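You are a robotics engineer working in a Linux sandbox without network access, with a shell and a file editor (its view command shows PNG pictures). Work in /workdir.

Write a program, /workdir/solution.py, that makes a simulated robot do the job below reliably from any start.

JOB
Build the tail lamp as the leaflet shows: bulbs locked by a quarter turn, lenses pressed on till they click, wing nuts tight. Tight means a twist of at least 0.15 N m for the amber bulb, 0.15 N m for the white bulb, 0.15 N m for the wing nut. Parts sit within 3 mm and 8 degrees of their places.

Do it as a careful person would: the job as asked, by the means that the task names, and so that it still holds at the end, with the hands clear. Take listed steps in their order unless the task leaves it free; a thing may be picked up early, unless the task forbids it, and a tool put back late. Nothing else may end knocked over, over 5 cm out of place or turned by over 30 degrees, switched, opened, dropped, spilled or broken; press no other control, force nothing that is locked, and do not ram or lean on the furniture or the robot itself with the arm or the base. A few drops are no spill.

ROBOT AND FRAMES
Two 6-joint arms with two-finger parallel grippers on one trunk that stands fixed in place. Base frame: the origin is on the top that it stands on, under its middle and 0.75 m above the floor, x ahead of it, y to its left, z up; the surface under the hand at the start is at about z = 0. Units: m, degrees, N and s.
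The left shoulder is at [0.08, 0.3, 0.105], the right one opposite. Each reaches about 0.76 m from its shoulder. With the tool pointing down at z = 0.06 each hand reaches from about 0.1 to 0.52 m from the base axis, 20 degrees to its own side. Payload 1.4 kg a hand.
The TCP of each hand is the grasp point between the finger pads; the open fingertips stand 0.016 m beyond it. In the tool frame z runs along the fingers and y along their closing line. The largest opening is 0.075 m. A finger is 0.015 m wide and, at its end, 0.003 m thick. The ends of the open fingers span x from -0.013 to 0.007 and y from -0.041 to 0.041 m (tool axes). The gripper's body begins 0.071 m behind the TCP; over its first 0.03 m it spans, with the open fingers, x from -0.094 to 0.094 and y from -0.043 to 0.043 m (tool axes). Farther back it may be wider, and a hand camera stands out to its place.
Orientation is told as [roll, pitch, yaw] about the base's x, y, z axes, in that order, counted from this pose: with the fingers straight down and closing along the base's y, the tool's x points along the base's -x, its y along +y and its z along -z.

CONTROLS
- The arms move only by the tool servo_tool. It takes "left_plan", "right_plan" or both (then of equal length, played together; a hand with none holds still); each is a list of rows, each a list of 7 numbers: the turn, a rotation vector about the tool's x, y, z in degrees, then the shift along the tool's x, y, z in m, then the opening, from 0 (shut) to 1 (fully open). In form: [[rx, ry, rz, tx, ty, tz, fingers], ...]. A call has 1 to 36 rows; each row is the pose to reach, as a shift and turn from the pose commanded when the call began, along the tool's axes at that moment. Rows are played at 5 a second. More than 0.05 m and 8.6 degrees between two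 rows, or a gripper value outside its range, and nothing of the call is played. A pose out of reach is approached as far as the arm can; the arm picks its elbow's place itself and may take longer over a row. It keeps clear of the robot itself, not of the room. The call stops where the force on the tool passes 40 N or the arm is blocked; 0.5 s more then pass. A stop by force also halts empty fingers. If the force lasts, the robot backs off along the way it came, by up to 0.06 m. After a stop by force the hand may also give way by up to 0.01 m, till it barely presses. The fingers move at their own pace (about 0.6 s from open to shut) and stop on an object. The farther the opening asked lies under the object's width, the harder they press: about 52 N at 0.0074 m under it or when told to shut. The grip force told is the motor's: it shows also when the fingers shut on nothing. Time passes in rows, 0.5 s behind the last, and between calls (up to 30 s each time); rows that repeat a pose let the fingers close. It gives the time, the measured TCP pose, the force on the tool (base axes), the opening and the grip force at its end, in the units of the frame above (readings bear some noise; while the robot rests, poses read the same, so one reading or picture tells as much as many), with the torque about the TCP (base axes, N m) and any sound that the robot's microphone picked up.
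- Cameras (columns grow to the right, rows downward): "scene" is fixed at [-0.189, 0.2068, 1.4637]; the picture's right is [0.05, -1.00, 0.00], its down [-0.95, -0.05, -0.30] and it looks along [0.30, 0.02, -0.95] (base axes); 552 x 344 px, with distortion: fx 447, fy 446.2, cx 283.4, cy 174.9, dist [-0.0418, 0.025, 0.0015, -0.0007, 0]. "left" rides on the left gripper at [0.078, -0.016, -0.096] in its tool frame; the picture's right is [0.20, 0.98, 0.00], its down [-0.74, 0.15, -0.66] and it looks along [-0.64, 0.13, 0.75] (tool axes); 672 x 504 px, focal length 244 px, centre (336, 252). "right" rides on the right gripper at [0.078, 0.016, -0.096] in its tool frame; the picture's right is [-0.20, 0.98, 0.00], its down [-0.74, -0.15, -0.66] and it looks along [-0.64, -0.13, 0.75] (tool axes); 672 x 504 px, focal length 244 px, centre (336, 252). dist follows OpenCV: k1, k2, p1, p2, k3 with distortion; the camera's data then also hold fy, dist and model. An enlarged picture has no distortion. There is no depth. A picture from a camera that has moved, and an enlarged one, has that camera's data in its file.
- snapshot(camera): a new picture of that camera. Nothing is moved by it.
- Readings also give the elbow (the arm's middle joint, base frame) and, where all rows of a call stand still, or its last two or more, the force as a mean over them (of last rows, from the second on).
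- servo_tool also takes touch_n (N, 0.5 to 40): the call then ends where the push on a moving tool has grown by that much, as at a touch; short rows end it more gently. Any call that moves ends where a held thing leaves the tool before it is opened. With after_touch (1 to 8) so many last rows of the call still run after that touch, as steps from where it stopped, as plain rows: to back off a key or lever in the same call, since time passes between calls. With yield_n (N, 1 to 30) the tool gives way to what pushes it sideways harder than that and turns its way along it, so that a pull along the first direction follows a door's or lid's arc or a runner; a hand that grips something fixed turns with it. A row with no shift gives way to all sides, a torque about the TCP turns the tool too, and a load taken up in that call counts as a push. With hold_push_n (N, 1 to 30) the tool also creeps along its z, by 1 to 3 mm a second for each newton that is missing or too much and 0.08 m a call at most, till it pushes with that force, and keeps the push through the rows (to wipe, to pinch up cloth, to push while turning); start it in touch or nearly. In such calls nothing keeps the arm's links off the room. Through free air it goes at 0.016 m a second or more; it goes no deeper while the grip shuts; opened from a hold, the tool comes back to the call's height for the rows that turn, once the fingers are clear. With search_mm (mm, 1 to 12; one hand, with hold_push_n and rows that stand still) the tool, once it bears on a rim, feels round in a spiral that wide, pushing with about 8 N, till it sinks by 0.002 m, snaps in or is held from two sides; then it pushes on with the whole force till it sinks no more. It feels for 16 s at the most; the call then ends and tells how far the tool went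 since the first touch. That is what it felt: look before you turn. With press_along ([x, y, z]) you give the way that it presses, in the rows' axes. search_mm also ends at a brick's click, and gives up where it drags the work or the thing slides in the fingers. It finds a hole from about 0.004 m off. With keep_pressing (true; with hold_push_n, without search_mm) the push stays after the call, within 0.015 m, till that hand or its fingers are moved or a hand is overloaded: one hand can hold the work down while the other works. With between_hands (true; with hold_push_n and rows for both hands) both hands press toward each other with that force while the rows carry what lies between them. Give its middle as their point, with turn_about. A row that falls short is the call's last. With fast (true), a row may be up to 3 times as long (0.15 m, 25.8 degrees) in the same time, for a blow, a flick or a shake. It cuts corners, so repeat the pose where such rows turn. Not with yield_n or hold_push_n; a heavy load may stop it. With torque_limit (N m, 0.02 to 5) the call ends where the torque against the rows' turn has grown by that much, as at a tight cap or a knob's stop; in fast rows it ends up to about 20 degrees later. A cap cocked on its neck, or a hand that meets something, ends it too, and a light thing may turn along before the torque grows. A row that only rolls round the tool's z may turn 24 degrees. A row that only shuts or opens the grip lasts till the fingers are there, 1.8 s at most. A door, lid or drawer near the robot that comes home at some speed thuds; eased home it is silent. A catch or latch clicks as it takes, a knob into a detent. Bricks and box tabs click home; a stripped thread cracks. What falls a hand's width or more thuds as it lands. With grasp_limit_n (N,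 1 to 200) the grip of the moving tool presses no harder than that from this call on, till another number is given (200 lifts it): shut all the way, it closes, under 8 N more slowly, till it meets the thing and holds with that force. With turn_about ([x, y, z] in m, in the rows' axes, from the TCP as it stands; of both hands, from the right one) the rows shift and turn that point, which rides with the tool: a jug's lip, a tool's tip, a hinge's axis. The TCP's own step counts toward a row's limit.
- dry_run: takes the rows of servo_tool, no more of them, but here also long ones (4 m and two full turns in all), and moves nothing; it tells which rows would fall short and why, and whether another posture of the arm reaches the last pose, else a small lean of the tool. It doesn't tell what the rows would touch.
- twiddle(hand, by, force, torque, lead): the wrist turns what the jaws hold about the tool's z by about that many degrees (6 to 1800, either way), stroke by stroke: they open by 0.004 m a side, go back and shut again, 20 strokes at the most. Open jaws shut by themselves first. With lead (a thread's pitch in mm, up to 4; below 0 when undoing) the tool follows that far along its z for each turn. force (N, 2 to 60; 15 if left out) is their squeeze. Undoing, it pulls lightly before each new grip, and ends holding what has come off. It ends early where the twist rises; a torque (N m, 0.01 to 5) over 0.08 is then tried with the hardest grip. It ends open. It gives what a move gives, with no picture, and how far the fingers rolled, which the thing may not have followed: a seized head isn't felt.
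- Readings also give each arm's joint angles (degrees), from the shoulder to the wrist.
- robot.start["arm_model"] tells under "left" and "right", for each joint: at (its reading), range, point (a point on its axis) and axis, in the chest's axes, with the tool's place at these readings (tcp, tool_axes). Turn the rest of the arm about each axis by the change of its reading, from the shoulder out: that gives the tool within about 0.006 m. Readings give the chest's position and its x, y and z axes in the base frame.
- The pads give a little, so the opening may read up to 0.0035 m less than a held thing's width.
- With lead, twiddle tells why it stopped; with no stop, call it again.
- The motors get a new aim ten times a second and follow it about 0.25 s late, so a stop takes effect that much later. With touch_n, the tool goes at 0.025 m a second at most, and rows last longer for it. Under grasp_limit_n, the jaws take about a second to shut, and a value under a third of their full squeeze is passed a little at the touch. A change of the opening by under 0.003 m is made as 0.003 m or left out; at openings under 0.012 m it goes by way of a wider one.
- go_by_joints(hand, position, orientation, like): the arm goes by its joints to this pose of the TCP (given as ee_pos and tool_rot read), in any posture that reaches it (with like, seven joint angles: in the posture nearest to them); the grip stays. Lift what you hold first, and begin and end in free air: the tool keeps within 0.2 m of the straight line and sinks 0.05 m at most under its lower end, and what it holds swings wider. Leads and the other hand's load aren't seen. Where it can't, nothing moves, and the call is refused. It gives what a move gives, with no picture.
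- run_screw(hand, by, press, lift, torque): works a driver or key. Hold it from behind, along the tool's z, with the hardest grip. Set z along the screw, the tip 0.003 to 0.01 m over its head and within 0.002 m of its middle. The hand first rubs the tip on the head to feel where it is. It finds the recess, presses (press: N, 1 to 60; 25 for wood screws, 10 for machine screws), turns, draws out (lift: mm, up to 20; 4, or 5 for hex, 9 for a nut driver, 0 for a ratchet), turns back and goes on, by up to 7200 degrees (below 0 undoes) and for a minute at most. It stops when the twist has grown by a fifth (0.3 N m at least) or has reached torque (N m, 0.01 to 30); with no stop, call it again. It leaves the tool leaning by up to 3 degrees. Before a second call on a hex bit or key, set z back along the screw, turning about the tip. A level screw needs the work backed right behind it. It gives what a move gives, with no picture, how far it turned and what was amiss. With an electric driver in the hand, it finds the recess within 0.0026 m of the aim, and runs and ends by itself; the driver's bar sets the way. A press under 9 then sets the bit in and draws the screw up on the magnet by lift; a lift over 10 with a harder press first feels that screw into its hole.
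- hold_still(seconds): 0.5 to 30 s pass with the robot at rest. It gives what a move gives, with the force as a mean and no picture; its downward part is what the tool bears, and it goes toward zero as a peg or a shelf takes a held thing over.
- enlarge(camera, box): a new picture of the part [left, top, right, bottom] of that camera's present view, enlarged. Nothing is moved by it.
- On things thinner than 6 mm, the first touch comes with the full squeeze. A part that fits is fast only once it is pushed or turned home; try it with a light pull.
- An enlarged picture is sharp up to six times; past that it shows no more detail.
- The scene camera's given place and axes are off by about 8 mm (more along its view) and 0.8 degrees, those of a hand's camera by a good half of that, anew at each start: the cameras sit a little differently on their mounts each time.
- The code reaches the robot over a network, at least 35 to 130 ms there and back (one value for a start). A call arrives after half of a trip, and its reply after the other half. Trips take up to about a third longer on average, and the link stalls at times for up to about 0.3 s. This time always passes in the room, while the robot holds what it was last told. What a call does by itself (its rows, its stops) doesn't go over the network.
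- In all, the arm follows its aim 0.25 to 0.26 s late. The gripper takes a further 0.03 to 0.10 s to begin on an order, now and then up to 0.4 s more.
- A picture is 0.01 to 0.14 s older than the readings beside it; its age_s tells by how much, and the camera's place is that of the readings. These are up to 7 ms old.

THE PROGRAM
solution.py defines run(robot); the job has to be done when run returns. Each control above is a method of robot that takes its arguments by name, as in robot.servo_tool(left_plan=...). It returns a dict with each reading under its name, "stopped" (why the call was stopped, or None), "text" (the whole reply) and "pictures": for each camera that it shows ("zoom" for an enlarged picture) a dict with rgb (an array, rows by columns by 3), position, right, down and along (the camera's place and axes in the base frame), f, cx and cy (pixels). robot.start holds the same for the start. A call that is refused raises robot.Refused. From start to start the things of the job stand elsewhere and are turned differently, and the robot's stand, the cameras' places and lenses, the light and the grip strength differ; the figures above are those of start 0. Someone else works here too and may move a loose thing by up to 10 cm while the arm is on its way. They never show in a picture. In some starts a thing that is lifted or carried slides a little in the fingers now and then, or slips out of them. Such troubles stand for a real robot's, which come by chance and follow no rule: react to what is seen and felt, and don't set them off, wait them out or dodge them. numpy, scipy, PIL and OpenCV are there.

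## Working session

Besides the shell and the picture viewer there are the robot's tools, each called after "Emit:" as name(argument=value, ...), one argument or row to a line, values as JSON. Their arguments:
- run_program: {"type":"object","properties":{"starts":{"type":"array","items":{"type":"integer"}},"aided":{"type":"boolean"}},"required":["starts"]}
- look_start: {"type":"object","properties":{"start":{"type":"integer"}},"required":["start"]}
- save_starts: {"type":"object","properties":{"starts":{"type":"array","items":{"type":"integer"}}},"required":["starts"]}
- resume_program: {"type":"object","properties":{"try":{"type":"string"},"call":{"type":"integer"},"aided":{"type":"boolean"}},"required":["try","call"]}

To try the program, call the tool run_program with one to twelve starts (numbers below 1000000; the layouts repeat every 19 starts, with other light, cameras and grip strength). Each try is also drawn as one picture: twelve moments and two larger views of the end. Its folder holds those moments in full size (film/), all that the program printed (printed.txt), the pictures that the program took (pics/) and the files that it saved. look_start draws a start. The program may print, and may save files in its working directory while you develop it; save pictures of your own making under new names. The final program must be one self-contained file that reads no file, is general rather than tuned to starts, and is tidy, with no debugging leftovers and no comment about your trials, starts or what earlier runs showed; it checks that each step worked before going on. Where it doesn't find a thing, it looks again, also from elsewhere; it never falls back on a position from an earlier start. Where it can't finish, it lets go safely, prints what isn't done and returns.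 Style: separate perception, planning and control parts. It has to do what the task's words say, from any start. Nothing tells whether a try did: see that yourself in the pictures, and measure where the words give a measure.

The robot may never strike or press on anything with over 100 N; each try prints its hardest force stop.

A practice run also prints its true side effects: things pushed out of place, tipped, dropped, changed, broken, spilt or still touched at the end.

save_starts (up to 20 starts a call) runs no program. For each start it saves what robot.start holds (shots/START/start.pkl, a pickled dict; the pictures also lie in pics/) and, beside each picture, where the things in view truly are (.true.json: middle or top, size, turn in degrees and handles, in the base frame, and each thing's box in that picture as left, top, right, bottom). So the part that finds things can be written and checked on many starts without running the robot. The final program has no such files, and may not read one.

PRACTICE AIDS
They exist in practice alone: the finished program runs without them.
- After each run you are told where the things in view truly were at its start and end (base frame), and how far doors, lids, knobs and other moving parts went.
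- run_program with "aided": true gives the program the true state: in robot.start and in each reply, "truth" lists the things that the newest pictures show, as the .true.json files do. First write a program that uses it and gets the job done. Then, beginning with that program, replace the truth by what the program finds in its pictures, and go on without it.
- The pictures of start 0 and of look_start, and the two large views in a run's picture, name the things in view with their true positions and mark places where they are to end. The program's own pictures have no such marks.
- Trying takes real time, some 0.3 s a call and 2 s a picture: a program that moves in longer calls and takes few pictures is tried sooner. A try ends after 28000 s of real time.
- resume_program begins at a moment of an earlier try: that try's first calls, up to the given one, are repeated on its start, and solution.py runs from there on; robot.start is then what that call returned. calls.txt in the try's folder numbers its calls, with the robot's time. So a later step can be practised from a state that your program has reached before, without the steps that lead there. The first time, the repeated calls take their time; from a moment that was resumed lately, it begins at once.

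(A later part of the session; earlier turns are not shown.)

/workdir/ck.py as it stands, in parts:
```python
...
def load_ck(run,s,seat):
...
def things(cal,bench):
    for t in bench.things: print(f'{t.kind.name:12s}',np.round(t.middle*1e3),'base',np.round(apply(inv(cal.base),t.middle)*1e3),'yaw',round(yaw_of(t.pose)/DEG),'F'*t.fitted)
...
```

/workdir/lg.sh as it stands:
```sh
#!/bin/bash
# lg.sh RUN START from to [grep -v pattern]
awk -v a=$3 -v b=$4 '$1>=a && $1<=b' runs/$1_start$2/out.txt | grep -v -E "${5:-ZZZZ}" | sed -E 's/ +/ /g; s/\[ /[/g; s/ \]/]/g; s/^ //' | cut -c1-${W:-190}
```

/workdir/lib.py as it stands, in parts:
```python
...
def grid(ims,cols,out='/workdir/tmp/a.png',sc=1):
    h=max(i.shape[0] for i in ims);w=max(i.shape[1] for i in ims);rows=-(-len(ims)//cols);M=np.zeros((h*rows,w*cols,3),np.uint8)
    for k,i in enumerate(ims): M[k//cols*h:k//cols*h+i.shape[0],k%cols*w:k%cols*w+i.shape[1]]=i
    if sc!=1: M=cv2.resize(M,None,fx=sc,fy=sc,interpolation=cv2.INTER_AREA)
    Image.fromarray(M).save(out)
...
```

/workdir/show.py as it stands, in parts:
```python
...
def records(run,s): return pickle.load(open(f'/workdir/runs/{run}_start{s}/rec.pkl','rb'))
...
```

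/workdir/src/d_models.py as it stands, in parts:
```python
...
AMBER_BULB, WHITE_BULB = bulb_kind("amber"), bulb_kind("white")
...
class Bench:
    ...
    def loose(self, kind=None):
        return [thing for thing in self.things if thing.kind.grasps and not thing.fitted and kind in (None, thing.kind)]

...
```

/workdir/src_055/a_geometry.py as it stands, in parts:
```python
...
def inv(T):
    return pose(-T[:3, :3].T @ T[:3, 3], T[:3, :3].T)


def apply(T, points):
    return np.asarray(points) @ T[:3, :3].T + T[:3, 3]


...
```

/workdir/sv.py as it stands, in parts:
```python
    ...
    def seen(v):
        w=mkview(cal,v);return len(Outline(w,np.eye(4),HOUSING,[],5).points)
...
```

```bash
cd /workdir && ls -d runs/*start56 runs/*start94 shots/* | head -40; cat exp/k1.py
```

```text
runs/040_start56
runs/044_start56
runs/046_start56
runs/050_start94
runs/052_start56
runs/053_start56
runs/053_start94
runs/054_start56
runs/054_start94
shots/0
shots/1
shots/10
shots/11
shots/12
shots/13
shots/14
shots/15
shots/16
shots/17
shots/2
shots/3
shots/4
shots/5
shots/56
shots/57
shots/6
shots/60
shots/61
shots/62
shots/64
shots/65
shots/67
shots/68
shots/69
shots/7
shots/8
shots/9
def experiment(job):
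    job.survey();print([k.name for k in job.scout.missing()])
    job.to_do=[s for s in SEATS if s.kind is not AMBER_BULB];job.assemble();print('REST BUILT')
```

Emit:
look_start(
  start=94,
)

```text
clock: 0.0
left_ee_pos: [0.2978, 0.3733, 0.1831]
left_tool_rot: [10.0, -28.3, -2.3]
left_ft_force: [0.6, -0.2, 0.4]
left_torque: [0.0, 0.01, -0.03]
left_width: 0.0749
left_grasp_force: 0.1
left_joint angles: [-13.1, -21.8, 0.0, 111.3, 60.7, 92.5, -13.5]
left_elbow: [-0.016, 0.2822, 0.3501]
right_ee_pos: [0.3991, -0.2932, 0.1119]
right_tool_rot: [0.8, 0.4, -0.3]
right_ft_force: [0.3, -0.1, -0.7]
right_torque: [0.01, 0.0, -0.02]
right_width: 0.0749
right_grasp_force: 0.0
right_joint angles: [0.6, 25.2, 0.0, 76.6, 78.5, 89.2, 0.9]
right_elbow: [0.1932, -0.2989, 0.344]
chest position: [-0.0002, 0.0, 0.105]
chest axes: [[1.0, 0.0, 0.0], [0.0, 1.0, 0.0], [0.0, 0.0, 1.0]]
pictures: runs/057_start94/pics/000_scene.png, runs/057_start94/pics/000_right.png, runs/057_start94/pics/000_left.png
```

View /workdir/runs/057_start94/pics/000_scene.png

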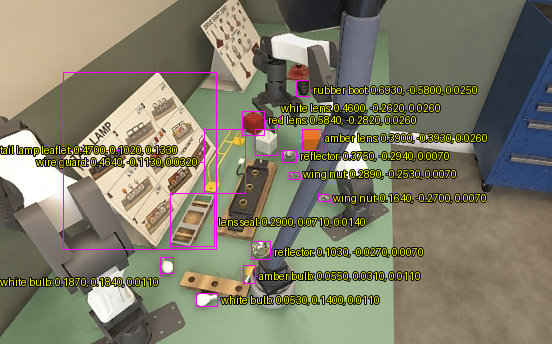

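```bash
cd /workdir && ls runs/054_start94 | head -20; ls runs/054_start94 | wc -l; cat shots/56/pics/*scene*.true.json 2>/dev/null | head -c 1500; ls shots/56 shots/56/pics
```

```text
calls.txt
ck_0086_seat1.bin
ck_0126_seat2.bin
ck_0160_seat3.bin
ck_0196_seat4.bin
ck_0278_seat5.bin
ck_0361_seat6.bin
ck_0445_seat7.bin
ck_0491_seat8.bin
ck_0549_seat9.bin
ck_0592_seat10.bin
ck_0621_seat11.bin
ck_1295_seat12.bin
film
film.png
out.txt
pics
printed.txt
r0088.jpg
r0089.jpg
370
{"time_s": 0.0, "things": [{"name": "lens seal", "centre": [0.29, 0.071, 0.014], "size": [0.18, 0.056, 0.003], "yaw": -45.0, "tilt": 0, "foot_top_z": [0.012, 0.015], "box": [196, 193, 241, 236]}, {"name": "reflector", "centre": [0.103, -0.027, 0.007], "size": [0.046, 0.046, 0.014], "yaw": -141.0, "tilt": 0, "foot_top_z": [0.0, 0.014], "box": [272, 259, 286, 281]}, {"name": "reflector", "centre": [0.375, -0.294, 0.007], "size": [0.046, 0.046, 0.014], "yaw": 154.0, "tilt": 0, "foot_top_z": [0.0, 0.014], "box": [358, 172, 376, 187]}, {"name": "reflector", "centre": [0.137, -0.146, 0.007], "size": [0.046, 0.046, 0.014], "yaw": 48.0, "tilt": 0, "foot_top_z": [0.0, 0.014], "box": [317, 244, 338, 264]}, {"name": "wire guard", "centre": [0.464, -0.113, 0.032], "size": [0.276, 0.036, 0.064], "yaw": -48.0, "tilt": 0, "foot_top_z": [0.0, 0.064], "box": [269, 131, 332, 190]}, {"name": "amber bulb", "centre": [0.055, 0.031, 0.011], "size": [0.026, 0.026, 0.046], "yaw": -135.0, "tilt": 81, "foot_top_z": [-0.011, 0.033], "box": [239, 282, 251, 297]}, {"name": "white bulb", "centre": [0.053, 0.14, 0.011], "size": [0.026, 0.026, 0.046], "yaw": -163.0, "tilt": 80, "foot_top_z": [-0.009, 0.03], "box": [183, 287, 207, 302]}, {"name": "white bulb", "centre": [0.187, 0.184, 0.011], "size": [0.026, 0.026, 0.046], "yaw": 61.0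, "tilt": 80, "foot_top_z": [-0.009, 0.03], "box": [174, 236, 186, 254]}, {"name": "amber lens", "centre": [0.39, -0.393, 0.026], "size": [0.056, 0.056, 0.052], "yaw": 59.0, "tishots/56:
pics
start.pkl

shots/56/pics:
000_left.json
000_left.png
000_left.true.json
000_right.json
000_right.png
000_right.true.json
000_scene.json
000_scene.png
000_scene.true.json
```

```bash
cd /workdir && cat ck.py; cat t81.py; cat src/k_paths.py; grep -n "def fixed_blocks" -A22 src/f_calibration.py
```

```text
"""load a checkpoint offline: cal,bench,arms,planner=load_ck(run,start,seat)"""
from of import *
import zlib,io,glob
ALLK={k.name:k for k in STOCK+[LAMP]}
def load_ck(run,s,seat):
    g={}
    for k in ALLK.values():
        g['k'+k.name]=k
        for i,gr in enumerate(k.grasps): g[f'g{k.name}{i}']=gr
    for c in(Calibration,Arm,Bench,Thing,Load,Block,Solid,Grasp,Patch): g['c'+c.__name__]=c
    g['robot']=None
    class Up(pickle.Unpickler):
        def persistent_load(s,k): return g[k]
    f=glob.glob(f'/workdir/runs/{run}_start{s}/ck_*_seat{seat}.bin')[0]
    d=Up(io.BytesIO(zlib.decompress(open(f,'rb').read()))).load();cl=[]
    for n,v in d['bench']['clutter']:
        c=g['c'+n].__new__(g['c'+n]);c.__dict__.update({a:(np.float64(x) if a=='aside' else x) for a,x in v.items()});cl.append(c)
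    d['bench']['clutter']=cl
    cal=Calibration(FEET);cal.__dict__.update(d['cal']);bench=Bench();bench.__dict__.update(d['bench']);arms={}
    for h in SIDES:
        a=Arm.__new__(Arm);a.__dict__.update(d['arms'][h]);a.calibration=cal;arms[h]=a
    return cal,bench,arms,Planner(bench,cal,arms)
def things(cal,bench):
    for t in bench.things: print(f'{t.kind.name:12s}',np.round(t.middle*1e3),'base',np.round(apply(inv(cal.base),t.middle)*1e3),'yaw',round(yaw_of(t.pose)/DEG),'F'*t.fitted)
if __name__=='__main__':
    ims=[]
    for a in sys.argv[2:]:
        s,seat=a.split(':');cal,bench,arms,pl=load_ck(sys.argv[1],s,seat);things(cal,bench);ims.append(plot(cal,bench,.002))
    grid(ims,2)
from ck import *
def why(pl,part):
    cal=pl.calibration;k=part.kind;names={}
    groups={'trunk':cal.fixed_blocks()[:1],'feet':cal.fixed_blocks()[1:],'clutter':pl.bench.clutter,**{t.kind.name+str(i):[b.placed(t.pose) for b in t.kind.blocks] for i,t in enumerate(pl.bench.things) if t is not part}}
    for arm in pl.arms.values():
        arm.correction=np.eye(4);rows=[]
        for gi,g in enumerate(k.grasps):
            tools=k.twins(part.pose)@g.tool;sp=Space(arm,pl.blocks(part),g.opening)
            q=arm.joints_for(tools);qh=arm.joints_for(tools+pose(EZ*.035)-np.eye(4));room=np.minimum(sp.room(q),sp.room(qh))
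            for j in np.flatnonzero((room>0)&(tools[:,2,2]<-.5)):
                c,r,fu=sp.body(q[j:j+1]);d={n:min((b.distance(c[0])-r).min() for b in B) for n,B in groups.items() if B};d['upper']=fu[0];d['leeway']=sp.leeway(q[j:j+1])[0]-.01;d['table']=(c[0,:,2]-r).min()+.005;d['room']=(room[j]/DEG-2.5)*2e-3
                s=sorted(d.items(),key=lambda e:e[1]);rows.append((s[0][1],gi,np.round(q[j]/DEG),[(n,round(float(v)*1e3,1)) for n,v in s[:3]]))
        for r in sorted(rows,key=lambda r:-r[0])[:4]: print(arm.side,*r[1:])
if __name__=='__main__':
    cal,bench,arms,pl=load_ck('053',94,4);p=bench.loose(REFLECTOR)[0];p.pose=flat(-.150,.185)
    print(apply(inv(cal.base),p.middle)*1e3);why(pl,p)
    cal,bench,arms,pl=load_ck('053',56,6);p=bench.loose(WHITE_BULB)[0];print(apply(inv(cal.base),p.middle)*1e3,yaw_of(inv(cal.base)@p.pose)/DEG);why(pl,p)
    grid([plot(cal,bench,.0015)],1)


# ======================================================================================
# Planning: keeping clear
# ======================================================================================

def perch(swing, radius, height, lean=0.0, roll=0.0):
    """Joint angles for the wrist standing over a place in the arm's own plane."""
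    q = solve_chain(pose((radius, 0, height), tool_axes(0, lean)))
    q[0], q[5] = swing, roll
    return q


class Blocked(Trouble):
    """There is no free way, and nothing has moved."""


class Space:
    """The room that one arm has, with its present opening and load, among a list of blocks.

    In cramped work the hand may brush a block, and come nearer to where the robot would stop it.
    """

    TRAVEL_GAP = 0.014

    def __init__(self, arm, blocks, width, load=None, cramped=False):
        self.arm, self.foot, self.blocks = arm, arm.foot, blocks
        self.own_gap, self.brush = (2.5 * MM, 2.5 * MM) if cramped else (10 * MM, 0.0)
        self.balls = gripper_balls(width) if load is None else np.vstack([gripper_balls(width), load])
        self.guarded = guarded_balls(arm.side, width)
        trunk, across = pose(-arm.calibration.feet[arm.side]), pose(arm.calibration.feet[arm.side] * (0, -2, 0))
        self.fences = [FOOT_FENCE, TRUNK_FENCE.placed(trunk), FOOT_FENCE.placed(across), SHOULDER_FENCE.placed(across)]
        self.offset = arm.calibration.of(arm.side, Calibration.OFFSET)
        self.centres = np.array([piece.pose[:3, 3] for piece in blocks])
        self.extents = np.array([np.abs(piece.pose[:3, :3]) @ piece.half for piece in blocks])

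    def room(self, q):
        """How far the joints are from their ends and the elbow from being straight."""
        return np.minimum(joint_room(q - self.offset), np.nan_to_num(q[..., 2] - 22 * DEG, nan=-1))

    @staticmethod
    def ride(balls, q):
        """The centres of balls that ride with the tool, their distances from the upper arm's axis, and the joints."""
        T, points, axes = chain(q)
        centres = balls[:, :3] @ T[:, :3, :3].transpose(0, 2, 1) + T[:, None, :3, 3]
        upper, spokes = (points[:, 2] - points[:, 1])[:, None], centres - points[:, 1:2]
        along = np.clip((spokes * upper).sum(-1) / UPPER_ARM[2] ** 2, 0, 1)
        return centres, norm(spokes - along[..., None] * upper), points, axes

    def leeway(self, q):
        """How far the hand is from where the robot would stop it short of its own body."""
        centres, from_upper, points, _ = self.ride(self.guarded, q - self.offset)
        distances = [*(fence.distance(centres) for fence in self.fences), from_upper - 0.019,
                     norm(centres - points[:, 1:2] * (0.55, 0.55, 1)) - 0.032]
        return (np.min(distances, 0) - self.guarded[:, 3]).min(1)

    def body(self, q):
        """The centres and radii of balls that fill the hand and forearm, and how far the hand is from the upper arm."""
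        hand, from_upper, points, axes = self.ride(self.balls, q)
        shares = np.array([0, 0.25, 0.5, 0.75, 1.0])[:, None]
        links = np.concatenate([points[:, 2:3] + shares * (points[:, 3:4] - points[:, 2:3]), points[:, 4:5],
                                points[:, 4:5] + 0.045 * axes[:, 4:5]], 1)
        return (apply(self.foot, np.concatenate([hand, links], 1)), np.r_[self.balls[:, 3], [0.045] * 4, [0.06] * 3],
                (from_upper - self.balls[:, 3]).min(1) - 0.042)

    def gaps(self, q, enough=0.04):
        """The least distance to anything for each row of joint angles, up to what is enough."""
        centres, radii, from_upper = self.body(q)
        gap = np.min([(centres[..., 2] - radii).min(1), from_upper, self.leeway(q) - self.own_gap,
                      np.full(len(q), enough)], 0)
        low, high = (centres - radii[:, None]).min(1), (centres + radii[:, None]).max(1)
        for piece, centre, extent in zip(self.blocks, self.centres, self.extents):
            near = np.flatnonzero(np.maximum(low - centre - extent, centre - extent - high).max(1) < gap)
            if len(near):
                gap[near] = np.minimum(gap[near], (piece.distance(centres[near]) - radii).min(1) + self.brush)
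        return gap

    def passable(self, a, b, ends, margin):
        """Whether the straight joint move is free; near an end of the journey less room is asked."""
        count = int(np.abs((b - a) * (0.55, 0.5, 0.4, 0.3, 0.22, 0.15)).sum() / 0.012) + 2
        q = np.linspace(a, b, count)
        asked = np.full(count, margin)
        for end, gap in ends:
            asked = np.minimum(asked, gap - 1.5 * MM + 2 * margin * np.abs(q - end).max(1))
        return (self.gaps(q, margin + MM) >= asked).all()

    def perches(self, start, goal, random, scattered):
        """Joint angles over both ends of a journey, drawn in from there, and so many scattered along it."""
        nodes = [solve_chain(shifted(chain(q)[0], rot(EZ * q[0]) @ (aside, 0, 1) * rise))
                 for q in (start, goal) for rise in (0.02, 0.05, 0.08) for aside in (0, 0.7, -0.7)]
        nodes += [perch(q[0], *drawn_in, roll) for q in (start, goal) for roll in (q[5], 0)
                  for drawn_in in ((0.17, 0.195, 15 * DEG), (0.15, 0.22, 30 * DEG), (0.12, 0.25, 42 * DEG))]
        for _ in range(scattered):
            between = start + (goal - start) * np.clip(random.uniform(-0.3, 1.3), 0, 1)
            lean = max(0, random.uniform(-0.6, 0.9))
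            nodes.append(perch(between[0] + random.normal(0, 0.15), random.uniform(0.15, 0.4) + 0.1 * lean,
                               random.uniform(0.13, 0.18) + 0.14 * lean, lean, between[5] * random.choice([1, 1, 0])))
        nodes = np.array(nodes)
        return nodes[self.room(nodes) > 2 * DEG]

    def shortest(self, nodes, ends, margin):
        """The nodes to pass from the first to the second, by a lazy search; None if there is no way."""
        cost = norm((nodes[:, None] - nodes) * (1, 1, 1, 0.6, 0.5, 0.4)) + 0.1
        queue, came_from, checks = [(0.0, 0.0, 0, 0)], {}, 0
        while queue and checks < 500:
            _, spent, node, before = heapq.heappop(queue)
            if node in came_from:
                continue
            checks += 1
            if node and not self.passable(nodes[before], nodes[node], ends, margin):
                continue
            came_from[node] = before
            if node == 1:
                way = [1]
                while came_from[way[-1]]:
                    way.append(came_from[way[-1]])
                return list(nodes[way[::-1]])
            for other in range(1, len(nodes)):
                if other not in came_from:
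                    total = spent + cost[node, other]
                    heapq.heappush(queue, (total + 1.5 * cost[other, 1], total, other, node))
        return None

    def path(self, start, goal):
        """Joint angles to pass on a free way; a narrow one is taken only where no wide one is found."""
        ends, random = list(zip((start, goal), self.gaps(np.array([start, goal])))), np.random.default_rng(1)
        for margin, scattered in itertools.product(self.TRAVEL_GAP * np.array([1, 0.6, 0.3]), (0, 90)):
            if self.passable(start, goal, ends, margin):
                return [goal]
            nodes = self.perches(start, goal, random, scattered)
            way = self.shortest(np.vstack([start, goal, nodes[self.gaps(nodes) > margin]]), ends, margin)
            if way:
                return way
        raise Blocked("no free way was found")
58:    def fixed_blocks(self):
59-        """The robot's trunk and the feet of its arms."""
60-        return [TRUNK_BLOCK.placed(self.base)] + [piece.placed(self.foot(side)) for side in SIDES for piece in FOOT_BLOCKS]
61-
62-    def mount(self, side):
63-        return nudged(MOUNT[side], self.of(side, self.CAMERA))
64-
65-    def joint_error(self, side, q):
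66-        return self.of(side, self.OFFSET) + self.of(side, self.SAG) * weight_torques(q)
67-
68-    def true_joints(self, side, reading, aim):
69-        return reading + self.joint_error(side, reading) - self.PLAY * np.clip(aim - reading, -1.2 * DEG, 1.2 * DEG)
70-
71-    def camera(self, side, reading, aim):
72-        """The camera's pose and its steps per unknown."""
73-        q, foot, mount = self.true_joints(side, reading, aim), self.foot(side), self.mount(side)
74-        tool = foot @ chain(q)[0]
75-        camera = tool @ mount
76-        joints = np.kron(np.eye(2), foot[:3, :3]) @ jacobian(q, mount[:3, 3])
77-        level = self.base[:3, :2].T
78-        tilts = np.c_[level, np.cross(level, camera[:3, 3] - foot[:3, 3])].T
79-        J = np.zeros((6, len(self.x)))
80-        J[:, self.span(side)] = np.c_[joints, joints * weight_torques(reading), tilts, np.kron(np.eye(2), tool[:3, :3])]
```

```bash
cd /workdir && cat src/i_scout.py
```

```text
# ======================================================================================
# Perception: what stands on the table
# ======================================================================================

# The plainest things are looked for first, since what is found no longer misleads the search for the rest.
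STOCK = [GUARD, HOLDER, SEAL_REST, SEAL, LEAFLET, AMBER_LENS, RED_LENS, WHITE_LENS, REFLECTOR, REFLECTOR, REFLECTOR,
         AMBER_BULB, WHITE_BULB, WHITE_BULB, NUT, NUT]


@dataclass(eq=False)
class Shot:
    """A wide picture, and the two arms as they stood."""
    arm: object
    other: object
    view: View


class Scout:
    """Finds the housing, the other things and the unknown clutter in wide pictures, and finds things again."""

    FINE, COARSE = 0.003, 0.006
    GONE, FOUND, SURE = 0.35, 0.55, 0.75
    CLEAR, BARE = 0.6, 0.45

    def __init__(self, bench, calibration, eyes):
        self.bench, self.calibration, self.eyes = bench, calibration, eyes
        self.table, self.decoys = {}, []

    def shoot(self, arm, other):
        return Shot(copy.copy(arm), copy.copy(other), self.eyes.view(arm))

    def aim(self, shots):
        for shot in shots:
            shot.view.pose = self.calibration.camera(shot.arm.side, shot.arm.reading, shot.arm.aim)[0]

    def sight(self, shot):
        blocks = self.calibration.fixed_blocks() + arm_blocks(shot.other) + arm_blocks(shot.arm)[:1]
        return Sight(shot.view, self.table[shot.arm.side], [(np.eye(4), [piece.solid() for piece in blocks])])

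    def surroundings(self):
        return apply(self.calibration.base, [(-0.1, -0.85, 0), (0.85, -0.85, 0), (0.85, 0.85, 0), (-0.1, 0.85, 0)])[:, :2]

    def top_near(self, point, reach):
        corners = cv2.intersectConvexConvex(np.float32(self.bench.top), np.float32(square(point, reach)))[1]
        return square(point, reach) if corners is None or len(corners) < 3 else corners[:, 0].astype(float)

    def find_housing(self, shots):
        """Sets the world's frame on the housing, with its cable toward -y; tells whether it was found."""
        self.calibration.start_from(np.eye(4))
        self.aim(shots)
        self.table = {side: table_shade([shot.view for shot in shots if shot.arm.side == side]) for side in SIDES}
        sights, guesses = [self.sight(shot) for shot in shots], []
        top = Chart(sights, [], self.surroundings(), self.COARSE).table_top()
        for _ in range(3):
            guesses.append(Chart(sights, [(T, HOUSING) for T in guesses], top, self.COARSE).find(LAMP)[1])
        for guess in guesses:
            if self.calibrate(shots, inv(guess)):
                chart = Chart(sights, [], square((0, 0), 0.005), self.FINE, 0.2)
                as_it_is, turned = (chart.match(CABLE, np.eye(4), [yaw])[0] for yaw in (0, np.pi))
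                return as_it_is >= turned or self.calibrate(shots, flat(0, 0, np.pi) @ self.calibration.base)
        return False

    def calibrate(self, shots, base):
        """Measures the housing in each shot, the clearest first; tells whether enough of them showed it."""
        self.calibration.start_from(base)
        left = list(shots)
        for least in (self.SURE, self.SURE, self.FOUND):
            self.aim(left)
            shown = [(len(Outline(shot.view, np.eye(4), HOUSING, [], 5).points), shot) for shot in left]
            for count, shot in sorted(shown, key=lambda entry: -entry[0]):
                self.aim([shot])
                if count > 60 and self.eyes.anchor(copy.copy(shot.arm), shot.view, least):
                    left.remove(shot)
        self.aim(shots)
        return len(shots) - len(left) >= 4

    def confirm(self, sights, thing):
        """Fits a thing in the sights that show it best and moves it there; gives how well it fits."""
        kind, middle, solids, scene = thing.kind, thing.middle, thing.kind.looks(thing.pose), self.bench.scene(thing)
        merits = np.array([sight.merit(thing.pose, solids, scene) for sight in sights])
        shift = 3.5 * MM + kind.reach / 60
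        steps = freedom((0, 0, min(0.008 / kind.reach, kind.period(thing.pose))), (shift, shift, 0))
        fits = [fit_outline([sights[index].view], thing.pose, solids, scene, steps, middle)
                for index in np.argsort(-merits)[:4] if merits[index] > 0]
        good = [fit for fit in fits if fit.score > self.FOUND]
        if good:
            step = np.average([fit.step for fit in good], 0, [(fit.count * fit.score) ** 2 for fit in good])
            thing.pose = nudged(pose(middle), step) @ pose(-middle) @ thing.pose
        scores = sorted(fit.score * min(1, fit.count / 12) for fit in fits)[-2:]
        return np.mean(scores) if scores else 0.0

    def credible(self, sights, thing):
        """Whether a find lies on the table; a part also has bare table round it, and is no known decoy."""
        if cv2.pointPolygonTest(np.float32(self.bench.top), thing.middle[:2].tolist(), False) < 0:
            return False
        if not thing.kind.grasps:
            return True
        solids, scene = thing.kind.solids, self.bench.scene()
        best = max(sights, key=lambda sight: sight.merit(thing.pose, solids, scene))
        return (best.bare_round(thing.pose, solids, scene, 4) > self.BARE
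                and not any(decoy.kind is thing.kind and norm(decoy.middle - thing.middle) < 0.02 for decoy in self.decoys))

    def look_for(self, kind, sights, corners):
        """Adds the best further thing of a kind that the sights show between the corners, if there is one."""
        cell, tried = self.COARSE if kind is LEAFLET else self.FINE, []
        while len(tried) < 6 and not (tried and tried[-1][0] > self.SURE):
            scene = self.bench.scene() + [(thing.pose, kind.looks(thing.pose)) for _, thing in tried]
            match, T = Chart(sights, scene, corners, cell, min(kind.reach, 0.1)).find(kind)
            if match < 0.1:
                break
            thing = Thing(kind, T)
            tried.append((self.confirm(sights, thing) * self.credible(sights, thing), thing))
        score, thing = max(tried, key=lambda entry: entry[0], default=(0, None))
        if score < (self.SURE if kind is LEAFLET else self.FOUND):
            return None
        self.bench.things.append(thing)
        return thing

    def find_again(self, part, shots):
        """Replaces a part by one that the shots show near its place; tells whether they do."""
        self.bench.things.remove(part)
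        found = self.look_for(part.kind, [self.sight(shot) for shot in shots], self.top_near(part.middle, 0.22))
        if not found:
            self.bench.things.append(part)
        return bool(found)

    def review(self, shot, point):
        """Measures the things round a point anew, and gives the parts that seem to be gone."""
        self.eyes.anchor(shot.arm, shot.view, self.SURE)
        sight, gone = self.sight(shot), []
        for thing in self.bench.things[1:]:
            near = not thing.fitted and thing.kind is not LEAFLET and norm(thing.middle - point) < 0.22
            if near and sight.merit(thing.pose, thing.kind.looks(thing.pose), self.bench.scene(thing)) > 10:
                if self.confirm([sight], thing) < self.GONE and thing.kind.grasps:
                    gone.append(thing)
        return gone

    def make_out(self, arm, part):
        """Measures a roughly known part in a close-up; tells whether that shows it, and not something else."""
        eyes, view, turn = self.eyes, self.eyes.close_up(arm, part, 0.012), 0.003 / part.kind.reach
        if not eyes.measure(arm, view, part, 3 * MM, turn, self.CLEAR):
            eyes.try_every_way(arm, view, part)
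            if not eyes.measure(arm, view, part, 2 * MM, turn):
                return False
        sight = Sight(view, self.table[arm.side], [])
        return sight.bare_round(part.pose, part.kind.solids, self.bench.scene(part), 8) > self.BARE

    def missing(self):
        left = list(STOCK)
        for thing in self.bench.things:
            if thing.kind in left:
                left.remove(thing.kind)
        return left

    def take_stock(self, shots):
        """Finds anew all that stands round the housing, and keeps the rest of what is not bare table as clutter."""
        sights, known = [self.sight(shot) for shot in shots], self.bench.things
        self.bench.things = [thing for thing in known if thing is self.bench.housing or thing.fitted]
        self.bench.top = Chart(sights, self.bench.scene(), self.surroundings(), self.COARSE).table_top()
        for kind in [LEAFLET] + STOCK:
            if kind in self.missing():
                self.look_for(kind, sights, self.bench.top if kind.grasps else self.top_near((0, 0), 0.36))
        self.bench.clutter = self.patches(Chart(sights, self.bench.scene(), self.bench.top, self.FINE, 0.05)) + self.walls()

    def patches(self, chart):
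        places = np.dstack([chart.low + chart.cell * np.indices(chart.shape).transpose(1, 2, 0), np.zeros(chart.shape)])
        known = [piece.placed(thing.pose) for thing in self.bench.things for piece in thing.kind.blocks]
        cells = np.min([piece.distance(places) for piece in known + self.calibration.fixed_blocks()], 0) > 0.02
        found = [Patch(chart.within == 0, chart.low, chart.cell, 0.05)]
        for seen_at, height in ((0.006, 0.025), (0.03, 0.06), (0.06, 0.1), (0.1, 0.27)):
            cells &= (chart.layer(seen_at)[1:].sum(0) > 0.7) & (chart.within > 0)
            cells = cv2.morphologyEx(cells.astype(np.uint8), cv2.MORPH_OPEN, np.ones((3, 3), np.uint8)) > 0
            if cells.any():
                found.append(Patch(cells, chart.low, chart.cell, height))
        return found

    def walls(self):
        """Beyond the long far edges of the table there may be a wall."""
        found = []
        for a, b in zip(self.bench.top, np.roll(self.bench.top, -1, 0)):
            edge = flat(*(a + b) / 2, np.arctan2(a[0] - b[0], b[1] - a[1]))
            if norm(b - a) > 0.3 and edge[:3, 0] @ self.calibration.base[:3, 0] > 0.5:
                found.append(block(0.2, 1.5, 0, 1.0, 0.21).placed(edge))
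        return found
```

```bash
cd /workdir && cat > t94.py <<'EOF'
from t81 import *
import json
cal,bench,arms,pl=load_ck('054',94,4)
things(cal,bench)
w=bench.loose(WHITE_BULB)
for p in w: 
    B=inv(cal.base)@p.pose;print(np.round(B,3),np.round(p.kind.middle,4))
print(AMBER_BULB.rests)
EOF
python3 t94.py; sed -n 1,376p src/d_models.py | grep -n -i -B1 -A14 "bulb" | sed -n 1,140p
```

```text
housing      [15. -5. 23.] base [282. -90.  23.] yaw 0 
leaflet      [279.  11. 132.] base [459. 106. 132.] yaw -1 
guard        [ 118. -138.   32.] base [ 449. -113.   32.] yaw 177 
bulb holder  [ -3. 297.   8.] base [ 58. 112.   8.] yaw 0 
seal rest    [126. 115.   6.] base [277.  73.   6.] yaw 0 
seal         [ 0.  0. 34.] base [268. -98.  34.] yaw 0 F
amber lens   [-132. -284.   25.] base [ 374. -392.   25.] yaw 14 
red lens     [  82. -342.   25.] base [ 567. -284.   25.] yaw 62 
white lens   [   9. -240.   25.] base [ 444. -262.   25.] yaw 71 
reflector    [-77. 178.   7.] base [ 89. -25.   7.] yaw 0 
reflector    [ 0.  0. 39.] base [268. -98.  39.] yaw 0 F
reflector    [ 0. 62. 39.] base [225. -54.  39.] yaw 45 F
white bulb   [  6. 333.  11.] base [ 39. 144.  11.] yaw 29 
white bulb   [126. 270.  11.] base [168. 183.  11.] yaw 138 
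wing nut     [-205.  -36.    6.] base [ 148. -267.    6.] yaw -153 
wing nut     [-105. -113.    7.] base [ 273. -251.    7.] yaw -135 
[[ 0.05 -0.96  0.28  0.03]
 [ 0.17  0.29  0.94  0.12]
 [-0.98  0.    0.17  0.01]
 [ 0.    0.    0.    1.  ]] [0.   0.   0.02]
[[-0.17  0.04 -0.98  0.19]
 [-0.01 -1.   -0.04  0.18]
 [-0.98  0.    0.17  0.01]
 [ 0.    0.    0.    1.  ]] [0.   0.   0.02]
[array([[ 0.17,  0.  ,  0.98, -0.02],
       [ 0.  ,  1.  ,  0.  ,  0.  ],
       [-0.98,  0.  ,  0.17,  0.01],
       [ 0.  ,  0.  ,  0.  ,  1.  ]]), array([[1., 0., 0., 0.],
       [0., 1., 0., 0.],
       [0., 0., 1., 0.],
       [0., 0., 0., 1.]])]
190-
191:def bulb_kind(colour):
192-    neck = MM * np.array([(7.3, 16), (8.3, 19.1)])
193-    globe = MM * np.array([(8.3, 19.1), (11.7, 25), (12.95, 31), (12.4, 37), (9.3, 42.5), (5.3, 45), (1, 46)])
194-    cap = MM * np.array([(6.6, 0.4), (7.4, 1.2), (7.4, 16)])
195-    glass = [Solid(lathe(neck), colour), Solid(lathe(globe), colour), Rim(0.0074, 0.016, (1, 0))]
196-    lying, centre = pose((-0.0227, 0, 0.0073), rot(EY * 80 * DEG)), EZ * 0.033
197-    grasps = [pinch(centre, 0.008, 0, lean, 0.026, 0.042, cost=float(-70 < lean < -15))
198-              for lean in (0, 15, -15, 30, -30, 38, -38, 44, -44, 52, -52, 60, -60, 80, -80, 100, -100, 115, -115)]
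199-    cramped = dict(rest=lying, fitting=False, cost=1.5)
200-    for lean in (0, 20, -20, 35, -35):
201-        grasps += [pinch(centre, 0.005, yaw, lean, 0.026, 0.035, bank, **cramped)
202-                   for yaw in (0, 30, 150, 180, 210, 330) for bank in (0, 18, -18)]
203-        grasps += [pinch(EZ * 0.023, 0.005, yaw, lean, 0.046, 0.056, **cramped) for yaw in (90, 270)]
204-        grasps += [pinch(EZ * 0.007, 0.005, 180, lean, 0.015, 0.024, **cramped)]
205:    return Kind(colour + " bulb", glass + [Solid(lathe(cap), "steel", False)],
206-                [post(0.0075, 0, 0.02), post(0.013, 0.023, 0.044)], 0,
207-                np.array([(*centre, 0.013), (0, 0, 0.018, 0.0075), (0, 0, 0.007, 0.007)]), grasps, 25,
208-                [lying, pose(EZ * 0.004)], [lying], glass + [Solid(lathe(cap), "steel")],
209-                turning_grasps=[pinch(centre, 0.008, 0, lean, 0.026, 0.04) for lean in range(-12, 25, 4)])
210-
211-
212-def lens_kind(colour):
213-    cap = np.vstack([slab(half, half, 0.046, top, corner=0.003)
214-                     for half, top in MM * np.array([(27.75, 48), (27.15, 49.9), (25.7, 50.7)])])
215-    walls = Solid(slab(0.02775, 0.02775, 0, 0.046, corner=0.003), "frosted" if colour == "white" else colour)
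216-    corners = np.array(list(itertools.product((-0.021, 0, 0.021), (-0.021, 0, 0.021), (0.008, 0.026, 0.044))))
217-    return Kind(colour + " lens", [walls, Solid(cap, colour)], [block(0.028, 0.028, 0, 0.052, corner=0.003)], 4,
218-                np.c_[corners, np.full(27, 0.008)],
219-                [pinch((0, 0, 0.038), 0.012, 0, lean, 0.056, FULL_OPENING, fitting=abs(lean) < 20)
--
276-LAMP = Kind("housing", HOUSING, HOUSING_BLOCKS, 2)
277:HOLDER = Kind("bulb holder", [Solid(bevelled(0.0783, 0.0185, 0, 0.0155), "wood")], [block(0.0785, 0.0185, 0, 0.0157)], 2)
278-LEAFLET, SEAL_REST = leaflet_kind(), seal_rest_kind()
279-SEAL, REFLECTOR, GUARD, NUT = seal_kind(), reflector_kind(), guard_kind(), nut_kind()
280:AMBER_BULB, WHITE_BULB = bulb_kind("amber"), bulb_kind("white")
281-AMBER_LENS, RED_LENS, WHITE_LENS = LENSES = lens_kind("amber"), lens_kind("red"), lens_kind("white")
282-
283-
284-@dataclass
285-class Seat:
286-    """Where a part belongs. The heights are those of its underside on the way in."""
287-    kind: Kind
288-    y: float
289-    approach: float  # clear over what is already there
290-    mouth: float  # where it can first catch on something
291-    rest: float  # set in
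292-    home: float  # pressed or screwed down
293-    heading: float  # how exactly it has to be turned on the way in
294-    release: float  # the opening that lets go of it there
--
315-    *(Seat(kind, y, 0.062, SOCKET_TOP, 0.0355, 0.0345, 5 * DEG, 0.04)
316:      for kind, y in zip((AMBER_BULB, WHITE_BULB, WHITE_BULB), SOCKETS)),
317-    *(Seat(kind, y, 0.092, 0.046, 0.038, 0.035, 0.7 * DEG, 0.066) for kind, y in zip(LENSES, SOCKETS)),
318-    Seat(GUARD, 0.0, 0.08, STUD_TOP, FLOOR, FLOOR, 0.2 * DEG, FULL_OPENING),
319-    *(Seat(NUT, y, 0.068, STUD_TOP, 0.041, 0.035, 3 * DEG, 0.021, (3, 6)) for y in STUDS),
320-]
321-
322-
323-@dataclass(eq=False)
324-class Thing:
325-    """Something on the bench. A part is fitted once it is left in its seat, and fast once it is locked there."""
326-    kind: Kind
327-    pose: np.ndarray
328-    fitted: bool = False
329-    fast: bool = False
330-
```

```bash
cd /workdir && cat show.py | head -40; ls runs/050_start94 | head -80 | tr '\n' ' '; W=160 ./lg.sh 050 94 0 900 'fit |settle|ST ' | tail -30
```

```text
"""python3 show.py RUN START cols scale n1 n2-n3 ... [raw] -> tmp/a.png : recorded pictures with the fitted outlines"""
from lib import *
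ALLK={k.name:k for k in STOCK+[LAMP]}
def records(run,s): return pickle.load(open(f'/workdir/runs/{run}_start{s}/rec.pkl','rb'))
def view_of(run,s,r):
    rgb=cv2.imread(f'/workdir/runs/{run}_start{s}/r{r["n"]:04d}.jpg')[...,::-1]
    return View(dict(rgb=rgb,f=r['f'],cx=r['c'][0]+.5,cy=r['c'][1]+.5),r['cam'],[(a,eval(b)) for a,b in r['grip']])
def scene_of(r): return [(a,eval(b)) for a,b in r['scene']]
def pic(run,s,n,R=None,raw=False):
    R=[r for r in (R or records(run,s)) if r['n']==n];v=view_of(run,s,R[0]);sc=672/v.rgb.shape[1]
    im=cv2.resize(v.rgb.astype(np.uint8),None,fx=sc,fy=sc,interpolation=cv2.INTER_CUBIC);last={}
    for r in R:
        k=(r['name'],tuple(np.round(r['T'][:3,3],2)))
        if k not in last or r['score']>last[k]['score']+.15: last[k]=r
    for r in last.values():
        if not raw: draw(view_of(run,s,r),r['out'],eval(r['solids']),scene_of(r),sc,im=im)
    cv2.putText(im,f'{s}:{n} '+' '.join(f"{r['name'][:9]} {r['score']:.2f}" for r in last.values()),(3,18),0,.6,(255,0,255),2);return im
if __name__=='__main__':
    a=sys.argv[1:];raw='raw' in a;a=[x for x in a if x!='raw'];run,s0,cols,sc=a[0],a[1],int(a[2]),float(a[3]);ims=[]
    for p in a[4:]:
        s=s0
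        if ':' in p: s,p=p.split(':')
        R=records(run,s);lo,hi=map(int,(p.split('-')*2)[:2])
        ims+=[pic(run,s,n,R,raw) for n in sorted({r['n'] for r in R if lo<=r['n']<=hi})]
    grid(ims,cols,sc=sc);print(len(ims))
pics awk: fatal: cannot open file `runs/050_start94/out.txt' for reading: No such file or directory
```

```bash
cd /workdir && cat > t95.py <<'EOF'
from show import *
from ck import load_ck
import sys
run,s=sys.argv[1],sys.argv[2]
cal,bench,arms,pl=load_ck(run,s,4)
p=apply(cal.base,(0.055-0.014,0.031+.002,0.011))
R=records(run,s);out=[];seen=set()
for r in R:
    if r['n'] in seen: continue
    seen.add(r['n']);l=apply(inv(r['cam']),p)
    if l[2]<0.03: continue
    uv=l[:2]/l[2]*r['f']+r['c']
    if 20<uv[0]<2*r['c'][0]+200 and 20<uv[1]<480 and uv[0]<650: out.append((r['f']/l[2],r['n'],uv))
ims=[]
for sc,n,uv in sorted(out,key=lambda e:-e[0])[:8]:
    im=cv2.imread(f'/workdir/runs/{run}_start{s}/r{n:04d}.jpg')[...,::-1];h=int(sc*.09)
    M=np.float32([[200/h,0,200-uv[0]*200/h],[0,200/h,200-uv[1]*200/h]]);c=cv2.warpAffine(np.ascontiguousarray(im),M,(400,400),flags=cv2.INTER_CUBIC)
    cv2.putText(c,f'{n}',(3,18),0,.6,(255,0,255),2);ims.append(c);print(n,round(sc))
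grid(ims,4)
EOF
python3 t95.py 054 94
```

```text
1176 2393
840 2375
1062 2351
903 2336
808 2333
934 2324
965 2314
871 2313
```

```bash
cd /workdir && sed -i 's/if 20<uv\[0\]<2\*r\[.c.\]\[0\]+200 and 20<uv\[1\]<480 and uv\[0\]<650:/if 20<uv[0]<650 and 20<uv[1]<480 and r["n"]<600:/' t95.py && python3 t95.py 054 94
```

```text
228 1699
206 1410
369 1390
360 1107
596 879
198 817
162 815
595 777
```

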